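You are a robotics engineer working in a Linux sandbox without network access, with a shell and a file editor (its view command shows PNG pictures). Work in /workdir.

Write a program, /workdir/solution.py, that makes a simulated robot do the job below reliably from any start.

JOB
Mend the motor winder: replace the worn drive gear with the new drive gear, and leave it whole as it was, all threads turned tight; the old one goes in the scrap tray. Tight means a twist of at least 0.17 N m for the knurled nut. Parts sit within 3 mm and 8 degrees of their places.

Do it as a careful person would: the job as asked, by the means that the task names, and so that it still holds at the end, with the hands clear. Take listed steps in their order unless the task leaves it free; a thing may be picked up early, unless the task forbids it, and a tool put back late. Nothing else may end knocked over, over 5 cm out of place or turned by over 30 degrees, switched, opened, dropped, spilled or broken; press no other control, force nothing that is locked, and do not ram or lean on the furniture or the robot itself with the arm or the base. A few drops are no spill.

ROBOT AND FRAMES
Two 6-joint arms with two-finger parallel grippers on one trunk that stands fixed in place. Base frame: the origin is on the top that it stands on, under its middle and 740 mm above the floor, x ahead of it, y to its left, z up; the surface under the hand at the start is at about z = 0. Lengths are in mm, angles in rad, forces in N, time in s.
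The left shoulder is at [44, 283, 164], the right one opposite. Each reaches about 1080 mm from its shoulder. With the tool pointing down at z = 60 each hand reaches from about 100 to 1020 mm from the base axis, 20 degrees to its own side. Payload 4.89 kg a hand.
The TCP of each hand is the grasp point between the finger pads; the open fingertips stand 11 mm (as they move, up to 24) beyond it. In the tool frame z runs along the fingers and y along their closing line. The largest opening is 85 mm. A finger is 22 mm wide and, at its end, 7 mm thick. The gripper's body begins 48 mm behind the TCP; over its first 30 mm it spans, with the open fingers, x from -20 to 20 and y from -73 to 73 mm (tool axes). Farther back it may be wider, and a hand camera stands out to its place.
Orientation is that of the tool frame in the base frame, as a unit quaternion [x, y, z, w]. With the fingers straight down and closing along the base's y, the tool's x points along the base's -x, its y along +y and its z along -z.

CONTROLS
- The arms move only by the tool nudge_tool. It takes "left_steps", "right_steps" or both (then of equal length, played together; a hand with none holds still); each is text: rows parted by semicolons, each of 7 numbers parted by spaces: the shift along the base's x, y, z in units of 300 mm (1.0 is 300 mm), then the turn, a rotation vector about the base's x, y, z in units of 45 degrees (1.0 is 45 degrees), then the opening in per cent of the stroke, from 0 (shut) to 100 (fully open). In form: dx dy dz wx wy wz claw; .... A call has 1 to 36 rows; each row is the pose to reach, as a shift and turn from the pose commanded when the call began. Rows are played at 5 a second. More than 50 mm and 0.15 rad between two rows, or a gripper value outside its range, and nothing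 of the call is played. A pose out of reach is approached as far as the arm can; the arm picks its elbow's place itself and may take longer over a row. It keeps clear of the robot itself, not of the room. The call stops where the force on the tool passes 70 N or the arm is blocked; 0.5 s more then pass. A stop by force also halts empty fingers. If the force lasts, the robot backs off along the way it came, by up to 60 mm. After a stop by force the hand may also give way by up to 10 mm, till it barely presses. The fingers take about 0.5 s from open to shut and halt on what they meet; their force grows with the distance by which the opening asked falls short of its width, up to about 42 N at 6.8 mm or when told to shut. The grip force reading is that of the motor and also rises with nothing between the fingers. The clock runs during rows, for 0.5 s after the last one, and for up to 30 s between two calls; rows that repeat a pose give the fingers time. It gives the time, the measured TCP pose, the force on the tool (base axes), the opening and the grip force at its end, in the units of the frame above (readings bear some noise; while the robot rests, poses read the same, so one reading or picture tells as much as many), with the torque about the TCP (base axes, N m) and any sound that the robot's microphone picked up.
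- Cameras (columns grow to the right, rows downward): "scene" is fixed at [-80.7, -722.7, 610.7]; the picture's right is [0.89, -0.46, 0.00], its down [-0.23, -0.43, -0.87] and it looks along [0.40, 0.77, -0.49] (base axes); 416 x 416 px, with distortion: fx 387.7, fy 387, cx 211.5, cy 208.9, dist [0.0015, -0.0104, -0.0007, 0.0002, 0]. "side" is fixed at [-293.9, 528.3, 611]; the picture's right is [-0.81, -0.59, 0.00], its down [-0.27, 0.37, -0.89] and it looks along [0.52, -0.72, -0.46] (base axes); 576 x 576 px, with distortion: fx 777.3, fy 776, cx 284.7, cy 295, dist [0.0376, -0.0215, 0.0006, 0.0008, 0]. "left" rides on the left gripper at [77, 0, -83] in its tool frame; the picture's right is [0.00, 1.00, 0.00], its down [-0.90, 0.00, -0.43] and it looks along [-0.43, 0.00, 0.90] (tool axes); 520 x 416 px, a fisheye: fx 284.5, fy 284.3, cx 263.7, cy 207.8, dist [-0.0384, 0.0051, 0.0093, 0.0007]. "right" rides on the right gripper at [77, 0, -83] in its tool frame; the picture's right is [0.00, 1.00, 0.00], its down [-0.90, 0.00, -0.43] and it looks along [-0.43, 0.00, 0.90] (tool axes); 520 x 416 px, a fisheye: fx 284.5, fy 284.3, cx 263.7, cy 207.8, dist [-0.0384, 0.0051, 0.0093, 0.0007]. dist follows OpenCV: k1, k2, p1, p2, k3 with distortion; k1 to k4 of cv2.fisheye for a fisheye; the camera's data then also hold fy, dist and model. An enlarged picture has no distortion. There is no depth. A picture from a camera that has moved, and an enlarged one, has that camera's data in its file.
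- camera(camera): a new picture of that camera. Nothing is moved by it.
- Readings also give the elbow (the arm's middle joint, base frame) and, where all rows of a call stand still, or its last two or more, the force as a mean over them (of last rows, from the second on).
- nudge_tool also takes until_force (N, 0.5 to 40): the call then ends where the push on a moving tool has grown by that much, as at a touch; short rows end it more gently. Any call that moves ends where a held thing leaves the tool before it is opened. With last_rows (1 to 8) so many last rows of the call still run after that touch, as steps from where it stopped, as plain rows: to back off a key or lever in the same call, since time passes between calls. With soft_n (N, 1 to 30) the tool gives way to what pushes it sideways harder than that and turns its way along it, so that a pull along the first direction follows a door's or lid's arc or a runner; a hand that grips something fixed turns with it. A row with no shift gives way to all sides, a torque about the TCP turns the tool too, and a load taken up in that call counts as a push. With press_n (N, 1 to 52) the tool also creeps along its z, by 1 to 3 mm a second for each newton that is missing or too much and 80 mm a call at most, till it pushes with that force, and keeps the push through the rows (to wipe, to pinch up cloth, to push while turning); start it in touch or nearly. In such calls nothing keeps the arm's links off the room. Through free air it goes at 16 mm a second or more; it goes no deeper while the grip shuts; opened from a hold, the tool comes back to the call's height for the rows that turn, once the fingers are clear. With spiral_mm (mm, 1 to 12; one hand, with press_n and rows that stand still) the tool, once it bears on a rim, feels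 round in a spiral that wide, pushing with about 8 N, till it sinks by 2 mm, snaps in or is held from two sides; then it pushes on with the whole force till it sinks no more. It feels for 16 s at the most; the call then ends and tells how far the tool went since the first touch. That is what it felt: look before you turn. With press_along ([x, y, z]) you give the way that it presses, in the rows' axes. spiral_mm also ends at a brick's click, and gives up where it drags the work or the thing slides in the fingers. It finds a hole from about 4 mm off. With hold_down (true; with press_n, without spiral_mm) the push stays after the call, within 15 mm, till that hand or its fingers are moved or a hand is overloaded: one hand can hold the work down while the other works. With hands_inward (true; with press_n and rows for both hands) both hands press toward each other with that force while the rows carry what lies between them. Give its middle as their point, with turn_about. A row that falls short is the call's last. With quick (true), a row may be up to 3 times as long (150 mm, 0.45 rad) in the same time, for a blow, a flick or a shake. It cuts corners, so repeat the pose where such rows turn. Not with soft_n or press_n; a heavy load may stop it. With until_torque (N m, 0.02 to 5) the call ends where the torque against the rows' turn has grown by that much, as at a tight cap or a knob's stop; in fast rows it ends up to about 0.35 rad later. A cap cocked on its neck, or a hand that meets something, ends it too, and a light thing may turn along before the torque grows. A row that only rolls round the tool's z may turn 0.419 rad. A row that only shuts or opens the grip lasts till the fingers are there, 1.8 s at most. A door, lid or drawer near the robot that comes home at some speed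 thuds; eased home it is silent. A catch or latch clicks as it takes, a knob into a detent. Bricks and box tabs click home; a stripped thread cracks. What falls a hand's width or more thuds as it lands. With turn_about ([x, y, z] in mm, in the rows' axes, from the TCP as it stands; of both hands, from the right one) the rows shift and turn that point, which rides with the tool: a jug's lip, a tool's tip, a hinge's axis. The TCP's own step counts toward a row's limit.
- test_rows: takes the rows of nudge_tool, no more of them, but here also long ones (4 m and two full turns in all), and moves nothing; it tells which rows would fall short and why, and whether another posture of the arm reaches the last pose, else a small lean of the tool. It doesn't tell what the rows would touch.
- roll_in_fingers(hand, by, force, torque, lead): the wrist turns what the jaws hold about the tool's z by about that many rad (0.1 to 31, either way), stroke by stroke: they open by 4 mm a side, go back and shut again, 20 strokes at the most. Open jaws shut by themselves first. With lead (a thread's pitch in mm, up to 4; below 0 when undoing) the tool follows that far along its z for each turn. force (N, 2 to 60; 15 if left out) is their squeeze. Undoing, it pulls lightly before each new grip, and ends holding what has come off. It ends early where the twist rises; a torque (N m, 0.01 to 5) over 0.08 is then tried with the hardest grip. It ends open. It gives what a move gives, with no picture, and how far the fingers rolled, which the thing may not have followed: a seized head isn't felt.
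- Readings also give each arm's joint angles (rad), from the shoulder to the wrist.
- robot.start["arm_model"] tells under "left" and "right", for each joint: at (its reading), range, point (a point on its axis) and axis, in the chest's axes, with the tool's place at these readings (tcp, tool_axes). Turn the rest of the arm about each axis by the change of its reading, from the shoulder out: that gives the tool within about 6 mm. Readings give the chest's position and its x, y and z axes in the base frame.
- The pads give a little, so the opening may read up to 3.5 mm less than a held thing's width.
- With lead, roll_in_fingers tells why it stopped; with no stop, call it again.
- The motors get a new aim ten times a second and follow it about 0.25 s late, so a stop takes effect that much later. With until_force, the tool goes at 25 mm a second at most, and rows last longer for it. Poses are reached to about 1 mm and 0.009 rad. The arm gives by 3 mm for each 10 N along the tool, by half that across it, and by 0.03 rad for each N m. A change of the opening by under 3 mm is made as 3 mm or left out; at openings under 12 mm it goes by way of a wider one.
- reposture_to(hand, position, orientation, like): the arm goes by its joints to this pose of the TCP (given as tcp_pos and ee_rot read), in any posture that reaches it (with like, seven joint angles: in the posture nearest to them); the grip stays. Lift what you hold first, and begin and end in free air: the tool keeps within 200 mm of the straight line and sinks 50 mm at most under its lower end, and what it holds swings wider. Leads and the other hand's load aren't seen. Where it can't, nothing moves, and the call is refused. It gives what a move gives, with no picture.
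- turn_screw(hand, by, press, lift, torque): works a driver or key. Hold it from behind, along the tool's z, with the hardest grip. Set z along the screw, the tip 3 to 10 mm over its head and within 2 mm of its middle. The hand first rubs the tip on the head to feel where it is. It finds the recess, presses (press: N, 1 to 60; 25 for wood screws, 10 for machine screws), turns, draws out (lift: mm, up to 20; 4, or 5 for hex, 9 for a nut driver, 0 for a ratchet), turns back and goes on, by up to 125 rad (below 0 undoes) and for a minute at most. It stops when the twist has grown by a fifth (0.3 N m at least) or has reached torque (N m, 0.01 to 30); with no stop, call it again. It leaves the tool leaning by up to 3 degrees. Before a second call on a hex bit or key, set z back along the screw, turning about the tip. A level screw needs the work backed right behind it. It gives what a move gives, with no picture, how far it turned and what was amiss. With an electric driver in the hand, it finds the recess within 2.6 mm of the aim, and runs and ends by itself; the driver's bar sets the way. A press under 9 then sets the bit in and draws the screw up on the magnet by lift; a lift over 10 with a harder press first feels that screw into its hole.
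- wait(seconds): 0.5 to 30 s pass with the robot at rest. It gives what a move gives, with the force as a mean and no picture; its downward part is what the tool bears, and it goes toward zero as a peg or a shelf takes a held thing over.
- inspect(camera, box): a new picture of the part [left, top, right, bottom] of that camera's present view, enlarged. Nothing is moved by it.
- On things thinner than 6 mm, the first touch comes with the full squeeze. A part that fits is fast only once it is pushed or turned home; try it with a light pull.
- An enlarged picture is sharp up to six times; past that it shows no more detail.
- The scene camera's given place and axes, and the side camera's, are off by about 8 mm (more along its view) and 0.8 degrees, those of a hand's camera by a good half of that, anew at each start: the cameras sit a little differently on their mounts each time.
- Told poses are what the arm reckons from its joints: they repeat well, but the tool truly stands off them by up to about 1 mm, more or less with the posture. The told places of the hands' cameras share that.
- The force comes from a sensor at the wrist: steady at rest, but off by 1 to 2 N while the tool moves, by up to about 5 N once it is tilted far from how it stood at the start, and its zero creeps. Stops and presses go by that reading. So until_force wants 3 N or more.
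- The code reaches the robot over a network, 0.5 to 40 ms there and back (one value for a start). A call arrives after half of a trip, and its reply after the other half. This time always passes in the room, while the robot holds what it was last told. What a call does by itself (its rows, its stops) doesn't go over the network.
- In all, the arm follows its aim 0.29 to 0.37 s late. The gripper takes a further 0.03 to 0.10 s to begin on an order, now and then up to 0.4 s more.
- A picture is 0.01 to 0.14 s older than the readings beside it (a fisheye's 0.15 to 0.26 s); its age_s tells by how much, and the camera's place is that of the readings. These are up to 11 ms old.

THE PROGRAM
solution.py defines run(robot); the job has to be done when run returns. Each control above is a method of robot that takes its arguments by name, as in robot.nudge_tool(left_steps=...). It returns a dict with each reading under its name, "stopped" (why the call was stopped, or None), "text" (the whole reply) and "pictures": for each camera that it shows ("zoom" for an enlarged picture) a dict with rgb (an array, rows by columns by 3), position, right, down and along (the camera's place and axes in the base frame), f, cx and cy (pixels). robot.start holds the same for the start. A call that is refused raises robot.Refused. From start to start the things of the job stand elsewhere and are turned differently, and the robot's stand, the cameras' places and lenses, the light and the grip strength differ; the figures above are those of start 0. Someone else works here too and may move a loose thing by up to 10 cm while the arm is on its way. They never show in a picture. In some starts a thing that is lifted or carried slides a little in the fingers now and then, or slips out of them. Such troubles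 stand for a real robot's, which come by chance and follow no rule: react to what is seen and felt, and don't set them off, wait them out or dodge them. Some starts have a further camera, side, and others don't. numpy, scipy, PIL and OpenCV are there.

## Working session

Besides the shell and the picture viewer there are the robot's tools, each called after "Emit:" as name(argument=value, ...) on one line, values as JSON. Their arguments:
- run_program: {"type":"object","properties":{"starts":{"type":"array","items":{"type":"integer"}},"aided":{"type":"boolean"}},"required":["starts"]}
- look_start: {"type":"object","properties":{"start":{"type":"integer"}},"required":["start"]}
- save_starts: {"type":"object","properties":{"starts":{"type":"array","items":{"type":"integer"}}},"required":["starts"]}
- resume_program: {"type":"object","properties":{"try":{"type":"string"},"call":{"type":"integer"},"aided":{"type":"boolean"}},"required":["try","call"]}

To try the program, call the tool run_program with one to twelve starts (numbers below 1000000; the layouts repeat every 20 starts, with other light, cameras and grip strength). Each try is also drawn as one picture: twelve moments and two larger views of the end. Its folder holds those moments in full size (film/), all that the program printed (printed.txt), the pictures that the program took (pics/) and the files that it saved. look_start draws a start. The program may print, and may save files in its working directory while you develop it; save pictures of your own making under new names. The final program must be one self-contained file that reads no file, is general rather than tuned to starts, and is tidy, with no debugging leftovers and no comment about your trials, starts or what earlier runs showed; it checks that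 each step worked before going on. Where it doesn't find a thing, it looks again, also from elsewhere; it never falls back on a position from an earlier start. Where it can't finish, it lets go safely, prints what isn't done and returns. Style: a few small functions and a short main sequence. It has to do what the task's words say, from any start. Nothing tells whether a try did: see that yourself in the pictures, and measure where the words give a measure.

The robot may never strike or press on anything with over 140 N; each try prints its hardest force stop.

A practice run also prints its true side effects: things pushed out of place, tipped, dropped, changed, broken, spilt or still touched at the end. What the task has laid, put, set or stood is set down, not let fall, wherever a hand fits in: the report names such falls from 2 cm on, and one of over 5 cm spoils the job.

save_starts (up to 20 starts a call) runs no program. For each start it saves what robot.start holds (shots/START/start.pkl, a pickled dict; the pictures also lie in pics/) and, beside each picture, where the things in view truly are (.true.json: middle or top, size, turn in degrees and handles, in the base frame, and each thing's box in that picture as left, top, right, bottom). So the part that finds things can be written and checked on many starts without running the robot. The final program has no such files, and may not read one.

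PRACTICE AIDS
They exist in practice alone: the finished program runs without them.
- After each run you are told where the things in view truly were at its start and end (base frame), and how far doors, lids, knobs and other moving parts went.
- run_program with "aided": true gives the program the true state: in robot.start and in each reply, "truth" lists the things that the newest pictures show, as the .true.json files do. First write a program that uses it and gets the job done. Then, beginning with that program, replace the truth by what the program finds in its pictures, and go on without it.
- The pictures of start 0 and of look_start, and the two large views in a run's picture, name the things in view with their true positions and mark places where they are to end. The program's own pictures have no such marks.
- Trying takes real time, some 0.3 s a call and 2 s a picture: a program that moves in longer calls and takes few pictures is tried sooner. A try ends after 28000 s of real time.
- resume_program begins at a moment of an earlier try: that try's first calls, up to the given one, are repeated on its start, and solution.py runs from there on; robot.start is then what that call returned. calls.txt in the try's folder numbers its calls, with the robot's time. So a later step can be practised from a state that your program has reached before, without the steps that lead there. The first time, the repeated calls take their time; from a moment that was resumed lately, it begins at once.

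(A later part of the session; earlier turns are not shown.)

Emit:
run_program(starts=[4,1,11], aided=true)

```text
start 4: the program ran to its end; ended at 375 s after 267 calls; force stops 0; side effects: none; picture: runs/013_start4/film.png
truly, at the start (base frame, mm): double gear middle [252.0, 70.0, 56.0], turned -90.0 degrees; new drive gear middle [362.0, 8.0, 22.0], turned 39.0 degrees; winder cover middle [252.0, 60.0, 76.0], turned -90.0 degrees; winder crank middle [247.0, 38.0, 104.0], turned 180.0 degrees; knurled nut middle [252.0, 132.0, 77.0], turned -90.0 degrees; knurled nut middle [252.0, -12.0, 77.0], turned -90.0 degrees; worn drive gear middle [252.0, 38.0, 77.0], turned -90.0 degrees; scrap tray top [290.0, 279.0, 4.0], turned -155.0 degrees; winder leaflet middle [581.0, 66.0, 133.0], turned -87.0 degrees; clamp bar middle [457.0, -265.0, 16.0], turned 0.0 degrees; scrap tray middle [290.0, 279.0, 15.0], turned -155.0 degrees; winding hook middle [252.0, 102.0, 38.0], turned to 0.0 degrees (shut 0.0, open 360.0); clamp bar middle [407.0, -265.0, 16.0], turned 0.0 degrees
truly, at the end (base frame, mm): double gear middle [252.0, 70.0, 56.0], turned -90.0 degrees; new drive gear middle [252.0, 38.0, 77.0], turned 90.0 degrees; winder cover middle [57.0, 61.0, 10.0], turned -46.0 degrees; winder crank middle [155.0, -80.0, 16.0], turned 180.0 degrees; knurled nut middle [109.0, 150.0, 7.0], turned 15.0 degrees; knurled nut middle [290.0, -99.0, 7.0], turned 12.0 degrees; worn drive gear middle [292.0, 281.0, 26.0], turned -90.0 degrees; scrap tray top [290.0, 279.0, 4.0], turned -155.0 degrees; winding hook middle [252.0, 102.0, 38.0], turned to 0.0 degrees (shut 0.0, open 360.0); scrap tray middle [290.0, 279.0, 15.0], turned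 -155.0 degrees; wing rib middle [292.0, -228.0, 18.0], turned -90.0 degrees; winder leaflet middle [581.0, 66.0, 133.0], turned -87.0 degrees; root rib middle [292.0, -255.0, 18.0], turned -90.0 degrees; wing rib middle [292.0, -282.0, 18.0], turned -90.0 degrees; clamp bar middle [407.0, -265.0, 16.0], turned 0.0 degrees; root rib middle [292.0, -309.0, 18.0], turned -90.0 degrees
truly, parts that move: winding hook turns from 0 (shut) to 360 (open) degrees: 0 at the start, 0 to 0 on the way, 0 at the end
step 7 call 267 <run_path>.Trouble: the place is out of reach

start 1: the program ran to its end; ended at 648 s after 473 calls; force stops 0; side effects: none; picture: runs/013_start1/film.png
truly, at the start (base frame, mm): double gear middle [202.0, -30.0, 56.0], turned -90.0 degrees; new drive gear middle [231.0, -249.0, 22.0], turned 123.0 degrees; winder cover middle [202.0, -40.0, 76.0], turned -90.0 degrees; winder crank middle [197.0, -62.0, 104.0], turned 180.0 degrees; knurled nut middle [202.0, 32.0, 77.0], turned -90.0 degrees; knurled nut middle [202.0, -112.0, 77.0], turned -90.0 degrees; worn drive gear middle [202.0, -62.0, 77.0], turned -90.0 degrees; scrap tray top [125.0, 157.0, 4.0], turned -69.0 degrees; winder leaflet middle [465.0, 26.0, 133.0], turned -94.0 degrees; clamp bar middle [407.0, -365.0, 16.0], turned 0.0 degrees
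truly, at the end (base frame, mm): double gear middle [202.0, -30.0, 56.0], turned -90.0 degrees; new drive gear middle [202.0, -62.0, 77.0], turned -180.0 degrees; winder cover middle [202.0, -40.0, 75.0], turned -90.0 degrees; winder crank middle [197.0, -62.0, 104.0], turned -180.0 degrees; knurled nut middle [202.0, 32.0, 77.0], turned 176.0 degrees; knurled nut middle [202.0, -112.0, 77.0], turned 154.0 degrees; worn drive gear middle [125.0, 158.0, 26.0], turned -89.0 degrees; scrap tray top [125.0, 157.0, 4.0], turned -69.0 degrees; winding hook middle [202.0, 2.0, 38.0], turned to 0.0 degrees (shut 0.0, open 360.0); scrap tray middle [125.0, 157.0, 15.0], turned -69.0 degrees; winder leaflet middle [465.0, 26.0, 133.0], turned -94.0 degrees; wing rib middle [242.0, -328.0, 18.0], turned -90.0 degrees; root rib middle [242.0, -355.0, 18.0], turned -90.0 degrees; wing rib middle [242.0, -382.0, 18.0], turned -90.0 degrees; clamp bar middle [357.0, -365.0, 16.0], turned 0.0 degrees; root rib middle [242.0, -409.0, 18.0], turned -90.0 degrees
truly, parts that move: winding hook turns from 0 (shut) to 360 (open) degrees: 0 at the start, 0 to 0 on the way, 0 at the end
finished 473 648.1

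start 11: the program ran to its end; ended at 645 s after 446 calls; force stops 0; side effects: none; picture: runs/013_start11/film.png
truly, at the start (base frame, mm): double gear middle [202.0, -30.0, 56.0], turned -90.0 degrees; new drive gear middle [110.0, -11.0, 22.0], turned 138.0 degrees; winder cover middle [202.0, -40.0, 76.0], turned -90.0 degrees; winder crank middle [197.0, -62.0, 104.0], turned 180.0 degrees; knurled nut middle [202.0, 32.0, 77.0], turned -90.0 degrees; knurled nut middle [202.0, -112.0, 77.0], turned -90.0 degrees; worn drive gear middle [202.0, -62.0, 77.0], turned -90.0 degrees; scrap tray top [124.0, 154.0, 4.0], turned -81.0 degrees; winder leaflet middle [497.0, 81.0, 133.0], turned -89.0 degrees; clamp bar middle [407.0, -365.0, 16.0], turned 0.0 degrees; clamp bar middle [357.0, -365.0, 16.0], turned 0.0 degrees
truly, at the end (base frame, mm): double gear middle [202.0, -30.0, 56.0], turned -90.0 degrees; new drive gear middle [202.0, -62.0, 77.0], turned 0.0 degrees; winder cover middle [202.0, -40.0, 75.0], turned -90.0 degrees; winder crank middle [197.0, -62.0, 104.0], turned -180.0 degrees; knurled nut middle [202.0, 32.0, 77.0], turned 154.0 degrees; knurled nut middle [202.0, -112.0, 77.0], turned 158.0 degrees; worn drive gear middle [124.0, 154.0, 26.0], turned -90.0 degrees; scrap tray top [124.0, 154.0, 4.0], turned -81.0 degrees; scrap tray middle [124.0, 154.0, 15.0], turned -81.0 degrees; wing rib middle [242.0, -328.0, 18.0], turned -90.0 degrees; root rib middle [242.0, -355.0, 18.0], turned -90.0 degrees; winder leaflet middle [497.0, 81.0, 133.0], turned -89.0 degrees; wing rib middle [242.0, -382.0, 18.0], turned -90.0 degrees; clamp bar middle [357.0, -365.0, 16.0], turned 0.0 degrees; root rib middle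 [242.0, -409.0, 18.0], turned -90.0 degrees; clamp bar middle [407.0, -365.0, 16.0], turned 0.0 degrees
truly, parts that move: winding hook turns from 0 (shut) to 360 (open) degrees: 0 at the start, 0 to 0 on the way, 0 at the end
finished 446 645.3
```

```bash
cd /workdir && cat > lg.sh <<'E'
#!/bin/bash
# lg.sh run from-step to-step
awk -v a=$2 -v b=${3:-$2} '/^=== STEP/{s=$3} s>=a && s<=b' /workdir/runs/$1/log.txt | sed -E 's/ [a-z_]+\.([a-z_]+\.[a-z_]+\.[a-z_]+) / \1 /; s/STOP stopped in row ([0-9]+) \(right hand\): (.{22}).*(heard.*)/STOP\1 \2 \3/; s/STOP stopped in row ([0-9]+) \(right hand\): (.{22}).*/STOP\1 \2/; s/until_//; s/, /,/g; s/bring\.//' | grep -v "look t[0-9]" | cut -c1-${W:-170}
E
chmod +x lg.sh; ./lg.sh 013_start4 4 7; grep -c . runs/013_start4/log.txt; grep "heard\|left the" runs/013_start*/log.txt | cut -c1-220
```

```text
=== STEP 4 park cover after call 166 cpu 42
167 take_off.travel.go t276 251.7 80.6 150.3 y90.0 t(0.2 0.0) F [-0.7,-0.1,0.5] Tz 0.01 op 39.2   
168 take_off.grasp.go t276 252.4 79.8 118.3 y90.0 t(0.2 -0.1) F [0.1,-0.3,0.9] Tz 0.02 op 39.2   
170 grasp.sight.look PIC winder co [252,60,76] y-90.0 t0 f66.0
    FIT COVER 0.88 252.3 60.0 66.0 y-0.1 t(-0.0 -0.0)  from guess 0.1 0.1 0.0 y-0.0 t(0.0 -0.0)  in hand -20.0 -0.1 -52.5 y-90.1 t(-0.2 -0.2)
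171 take_off.grasp.go t278 252.4 80.1 111.3 y90.0 t(-0.5 0.3) F [0.1,-0.6,1.0] Tz 0.03 op 39.2   
172 take_off.grasp.feel t280 252.1 79.9 97.0 y90.0 t(0.2 -0.1) F [-0.2,-0.4,0.8] Tz 0.02 op 39.2 {'force': 8}  
173 grasp.settle.go t280 253.2 80.2 97.1 y90.0 t(0.1 -0.1) F [-0.2,-0.5,0.7] Tz 0.01 op 39.2   
174 grasp.settle.go t281 252.2 80.0 97.3 y89.5 t(-0.0 0.3) F [0.5,-0.1,1.0] Tz 0.02 op 39.2   
175 grasp.settle.go t282 252.3 80.0 95.9 y90.0 t(0.1 -0.1) F [0.3,0.0,1.1] Tz 0.02 op 39.2   
176 grasp.shut.open t283 252.2 80.0 96.0 y90.0 t(0.1 -0.1) F [0.4,0.0,1.3] Tz 0.01 op 24.1   
177 take_off.feel t285 251.9 79.9 121.5 y90.0 t(0.2 -0.2) F [-0.1,-0.1,-0.7] Tz 0.0 op 24.1 {'force': 12}  
178 take_off.rise.go t286 252.6 79.6 150.4 y90.0 t(0.2 -0.1) F [-0.3,0.1,-1.2] Tz -0.01 op 24.1   
179 park.reaches TEST right hand would fall short: row 2 (row 2: the arm would meet the other arm; short by 69.0
180 park.reaches TEST right hand would fall short: row 1,2 (row 1: the arm would meet the other arm; short by 2
181 park.reaches TEST every row is in reach
182 park.travel.go t288 118.8 57.1 149.1 y120.3 t(-0.4 -0.1) F [0.8,-0.2,-0.3] Tz 0.02 op 24.1   
183 park.set_down.go t289 120.8 57.5 74.9 y119.7 t(0.4 -0.2) F [0.3,-0.4,0.5] Tz 0.02 op 24.1   
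185 set_down.see_held.look PIC winder co [130,40,55] y-60.0 t0 f45.0
    FIT COVER 0.88 130.3 40.0 45.0 y29.7 t(0.1 0.7)  from guess -0.2 0.0 0.1 y-0.0 t(0.0 0.4)  in hand -20.1 0.0 -29.9 y-90.1 t(-0.1 0.3)
186 park.set_down.go t291 119.6 57.2 55.3 y120.3 t(-0.2 0.0) F [0.2,0.0,0.2] Tz 0.02 op 24.1   
187 park.set_down.feel t293 120.1 57.5 30.2 y120.3 t(-0.2 -0.1) F [-0.1,-0.1,1.2] Tz 0.03 op 24.1 {'force': 4} STOP8 the force on the tool 
188 park.set_down.open t294 120.1 57.5 30.2 y119.7 t(-0.6 0.1) F [0.3,-0.1,0.7] Tz 0.01 op 36.1   
189 set_down.rise.go t296 120.1 57.6 149.9 y119.7 t(-0.7 0.0) F [0.2,-0.4,-0.4] Tz 0.01 op 36.1   
=== STEP 5 scrap worn gear after call 189 cpu 43
190 take_off.travel.go t297 253.1 37.1 149.9 y90.2 t(0.4 -0.1) F [-0.2,0.1,0.5] Tz 0.0 op 28.0   
191 take_off.grasp.go t298 251.6 38.2 118.9 y90.1 t(-0.3 0.0) F [0.2,-0.3,0.9] Tz 0.01 op 28.0   
193 grasp.sight.look PIC worn driv [252,38,77] y-90.0 t0 f55.0; scrap tra [290,279,15] y-155.0 t0 f0.0
    FIT GEAR 0.75 252.2 38.1 55.0 y-0.0 t(-0.0 -0.0)  from guess -0.0 0.1 -0.0 y0.0 t(-0.0 -0.0)  in hand -0.2 -0.4 -64.0 y-90.1 t(-0.1 0.3)
194 take_off.grasp.go t300 252.3 38.5 111.4 y90.1 t(0.2 0.1) F [0.0,-0.4,0.6] Tz 0.02 op 28.0   
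195 take_off.grasp.feel t301 252.4 38.2 96.8 y90.1 t(0.2 0.1) F [0.1,0.1,0.7] Tz 0.0 op 28.0 {'force': 8}  
196 grasp.settle.go t302 252.4 38.2 96.8 y89.5 t(-0.2 -0.1) F [0.0,-0.1,0.4] Tz 0.01 op 28.0   
197 grasp.settle.go t303 251.2 37.9 96.8 y90.2 t(0.2 0.2) F [0.5,-0.2,0.7] Tz 0.02 op 28.0   
198 grasp.settle.go t304 252.3 38.1 96.8 y90.2 t(-0.3 0.2) F [0.1,-0.5,0.3] Tz 0.02 op 28.0   
199 grasp.shut.open t305 252.2 38.1 96.8 y90.2 t(-0.3 0.0) F [0.0,-0.4,0.3] Tz 0.02 op 14.0   
200 take_off.feel t306 252.6 38.3 120.3 y90.2 t(-0.3 0.0) F [0.2,0.2,0.0] Tz 0.0 op 14.0 {'force': 12}  
201 take_off.rise.go t307 252.3 37.6 149.9 y90.2 t(-0.2 0.1) F [0.5,0.0,-0.1] Tz -0.02 op 14.0   
202 scrap.choose.reaches TEST every row is in reach
203 scrap.travel.go t309 290.8 279.8 150.1 y89.7 t(-0.2 0.1) F [0.1,-0.3,-0.1] Tz 0.01 op 14.0   
205 scrap.look PIC worn driv [291,279,130] y-91.0 t0 f108.0; scrap tra [290,279,15] y-155.0 t0 f0.0
    FIT TRAY 0.66 291.8 280.3 -0.0 y25.4 t(-0.0 -0.0)  from guess 1.6 0.4 -0.0 y-0.2 t(-0.0 -0.0)  in hand 1.0 -0.2 -149.9 y-64.3 t(0.1 0.2)
206 scrap.set_down.go t311 291.8 280.8 90.8 y89.7 t(-0.2 0.1) F [0.0,0.0,0.7] Tz 0.01 op 14.0   
208 set_down.see_held.look PIC worn driv [292,280,71] y-91.0 t0 f49.0; scrap tra [290,279,15] y-155.0 t0 f0.0
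    FIT GEAR 0.64 291.8 280.6 49.1 y-0.5 t(-0.1 -0.1)  from guess 0.2 0.0 -0.1 y-0.1 t(0.0 -0.2)  in hand -0.1 0.1 -41.9 y-90.2 t(-0.0 0.1)
209 scrap.set_down.go t313 292.0 280.0 70.8 y89.7 t(0.2 0.1) F [0.2,-0.5,0.5] Tz 0.0 op 14.0   
210 scrap.set_down.feel t316 292.1 280.8 45.9 y90.2 t(-0.2 0.1) F [0.3,-0.1,0.8] Tz 0.01 op 14.0 {'force': 4} STOP8 the force on the tool 
211 scrap.set_down.open t317 292.1 280.8 45.8 y90.2 t(-0.2 0.1) F [0.3,0.0,0.5] Tz 0.02 op 25.5   
212 set_down.rise.go t318 291.9 280.6 150.1 y90.2 t(-0.3 0.0) F [0.1,0.2,-0.5] Tz -0.01 op 25.5   
=== STEP 6 install_gear new gear after call 212 cpu 43
213 fetch.travel.go t320 251.9 59.3 149.4 y90.2 t(0.2 -0.2) F [0.5,-0.4,0.2] Tz 0.0 op 33.6   
214 fetch.choose.reaches TEST every row is in reach
215 fetch.travel.go t322 363.5 8.5 150.1 y27.3 t(0.3 0.8) F [0.3,0.2,0.3] Tz 0.0 op 33.6   
217 fetch.sight.look PIC new drive [362,8,22] y39.0 t0 f0.0
    FIT GEAR 0.84 362.6 8.1 0.0 y27.5 t(0.0 0.0)  from guess -0.1 0.6 -0.0 y-0.1 t(0.0 0.0)  in hand 0.6 -1.1 -150.2 y0.1 t(-0.4 -0.5)
218 fetch.grasp.go t324 363.1 7.8 64.2 y38.9 t(-0.1 0.0) F [0.0,-0.3,0.7] Tz 0.01 op 33.6   
220 grasp.sight.look PIC new drive [362,8,22] y39.0 t0 f0.0
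    FIT GEAR 0.86 362.6 7.8 -0.0 y38.8 t(-0.0 -0.0)  from guess -0.2 -0.3 -0.0 y-0.0 t(-0.0 -0.0)  in hand -0.6 0.4 -64.5 y-0.1 t(0.1 0.2)
221 fetch.grasp.go t326 362.2 8.0 56.2 y38.8 t(-0.1 -0.1) F [0.1,-0.6,0.8] Tz 0.01 op 33.6   
222 fetch.grasp.feel t328 362.2 7.8 41.8 y38.8 t(-0.1 -0.1) F [0.1,-0.6,0.6] Tz 0.02 op 33.6 {'force': 8}  
223 grasp.settle.go t328 362.3 7.9 41.9 y38.8 t(0.1 0.3) F [0.2,-0.1,0.6] Tz 0.01 op 33.6   
224 grasp.settle.go t329 363.3 6.9 41.9 y38.8 t(-0.1 -0.1) F [-0.1,0.1,0.7] Tz 0.02 op 33.6   
225 grasp.settle.go t330 362.3 8.1 41.8 y38.8 t(-0.1 -0.1) F [-0.1,-0.2,0.4] Tz 0.0 op 33.6   
226 grasp.shut.open t331 362.6 8.4 42.1 y38.8 t(0.1 0.3) F [0.1,-0.3,0.2] Tz 0.01 op 14.0   
227 fetch.rise.go t332 362.2 8.1 150.2 y38.8 t(0.1 0.3) F [0.3,-0.3,-0.1] Tz -0.02 op 14.0   
228 put_on.travel.go t334 252.2 38.5 149.6 y89.8 t(-0.1 0.1) F [0.2,-0.1,-0.2] Tz 0.0 op 14.0   
229 install_gear.put_on.go t335 251.3 38.5 131.4 y89.8 t(0.5 0.2) F [0.0,-0.3,0.1] Tz 0.01 op 14.0   
231 put_on.see_held.look PIC new drive [251,38,111] y90.0 t0 f89.0
    FIT GEAR 0.72 250.9 38.6 89.0 y89.8 t(0.2 -0.5)  from guess 0.3 0.6 -0.2 y-0.1 t(-0.1 -0.3)  in hand 0.1 0.0 -42.3 y-0.1 t(-0.3 -0.6)
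232 install_gear.put_on.go t337 252.7 38.9 124.8 y90.3 t(0.4 0.7) F [-0.4,-0.3,0.5] Tz 0.03 op 14.0   
233 put_on.settle.go t338 252.9 37.8 119.1 y89.8 t(-0.1 0.6) F [0.5,0.1,-0.1] Tz 0.01 op 14.0   
234 put_on.settle.go t339 251.8 38.5 118.7 y90.3 t(0.4 0.7) F [-0.1,-0.8,-0.1] Tz 0.03 op 14.0   
235 put_on.settle.go t340 252.9 38.8 119.9 y90.3 t(0.4 0.7) F [0.2,-0.5,0.2] Tz 0.0 op 14.0   
236 install_gear.put_on.feel t342 252.1 38.3 97.1 y89.8 t(-0.0 0.6) F [0.0,0.0,0.9] Tz 0.02 op 14.0 {'force': 6} STOP7 the force on the tool 
237 install_gear.put_on.open t343 252.1 38.3 97.0 y89.8 t(-0.0 0.6) F [0.0,-0.5,0.5] Tz 0.03 op 23.5   
238 let_go.rise.go t344 251.8 37.9 149.9 y89.8 t(-0.1 0.6) F [0.3,-0.1,0.0] Tz -0.03 op 23.5   
=== STEP 7 put_on cover after call 238 cpu 44
239 fetch.travel.go t345 252.6 60.1 150.2 y89.8 t(0.2 0.1) F [0.1,-0.3,0.0] Tz 0.0 op 44.0   
240 fetch.choose.reaches TEST every row is in reach
241 fetch.travel.go t347 119.7 57.6 150.1 y120.3 t(-0.0 0.3) F [0.5,0.1,0.1] Tz 0.01 op 43.7   
243 fetch.sight.look PIC winder co [130,40,10] y-60.0 t0 f0.0
    FIT COVER 0.93 130.3 40.6 0.0 y30.2 t(-0.0 0.0)  from guess 0.2 0.2 0.0 y0.0 t(-0.0 0.0)  in hand -19.5 -0.6 -150.2 y-90.0 t(0.2 -0.0)
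244 fetch.grasp.go t349 120.4 57.1 52.8 y120.3 t(0.1 0.3) F [0.4,-0.2,0.3] Tz 0.01 op 43.7   
246 grasp.sight.look PIC winder co [57,61,10] y-46.0 t0 f0.0
    FIT COVER 0.08 128.3 40.2 0.0 y32.7 t(-0.0 0.0)  from guess -1.9 0.7 -0.0 y2.6 t(-0.0 0.0)  in hand -18.4 1.6 -53.2 y-87.5 t(0.2 -0.0)
247 let_go.rise.go t351 120.3 57.9 149.6 y120.3 t(0.0 0.2) F [0.0,-0.3,0.0] Tz -0.01 op 44.0   
248 survey.travel.go t355 265.2 9.8 400.1 y-0.3 t(-0.0 12.2) F [0.2,-0.3,-0.5] Tz -0.01 op 44.0   
250 find.survey.look PIC winder co [57,61,10] y-46.0 t0 f0.0
252 find.survey.look PIC winder co [57,61,10] y-46.0 t0 f0.0
254 find.survey.look PIC winder co [57,61,10] y-46.0 t0 f0.0
256 find.look PIC winder co [57,61,10] y-46.0 t0 f0.0
257 fetch.travel.go t374 252.7 59.9 150.4 y-0.1 t(-0.2 -0.1) F [0.3,0.2,0.6] Tz 0.03 op 43.7   
258 fetch.choose.reaches TEST right hand would fall short: row 6 (row 6: the arm would meet the robot's body; short by 3
259 fetch.choose.reaches TEST right hand would fall short: row 6 (row 6: the arm would meet the robot's body; short by 4
260 fetch.choose.reaches TEST right hand would fall short: row 6 (row 6: the arm would meet the robot's body; short by 4
261 fetch.choose.reaches TEST right hand would fall short: row 3 (row 3: the arm would meet the robot's body; short by 4
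262 fetch.choose.reaches TEST right hand would fall short: row 3 (row 3: the arm would meet the robot's body; short by 5
263 fetch.choose.reaches TEST right hand would fall short: row 6 (row 6: the arm would meet the robot's body; short by 1
264 fetch.choose.reaches TEST right hand would fall short: row 3 (row 3: the arm would meet the robot's body; short by 3
265 fetch.choose.reaches TEST right hand would fall short: row 5,6 (row 5: the arm would meet the robot's body; short b
266 fetch.choose.reaches TEST right hand would fall short: row 3 (row 3: the arm would meet the robot's body; short by 1
267 fetch.choose.reaches TEST right hand would fall short: row 2,3 (row 2: the arm would meet the robot's body; short b
Traceback (most recent call last):
  File "solution.py",line 926,in run
    step(*arguments)
    ~~~~^^^^^^^^^^^^
  File "solution.py",line 819,in bring
    (self.take_off if part.pose[2,3] > 50 else self.fetch)(part)
    ~~~~~~~~~~~~~~~~~~~~~~~~~~~~~~~~~~~~~~~~~~~~~~~~~~~~~~~^^^^^^
  File "solution.py",line 689,in fetch
    goal = self.choose(self.grips(part),[part])
  File "solution.py",line 662,in choose
    raise Trouble("the place is out of reach")
<run_path>.Trouble: the place is out of reach

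305
```

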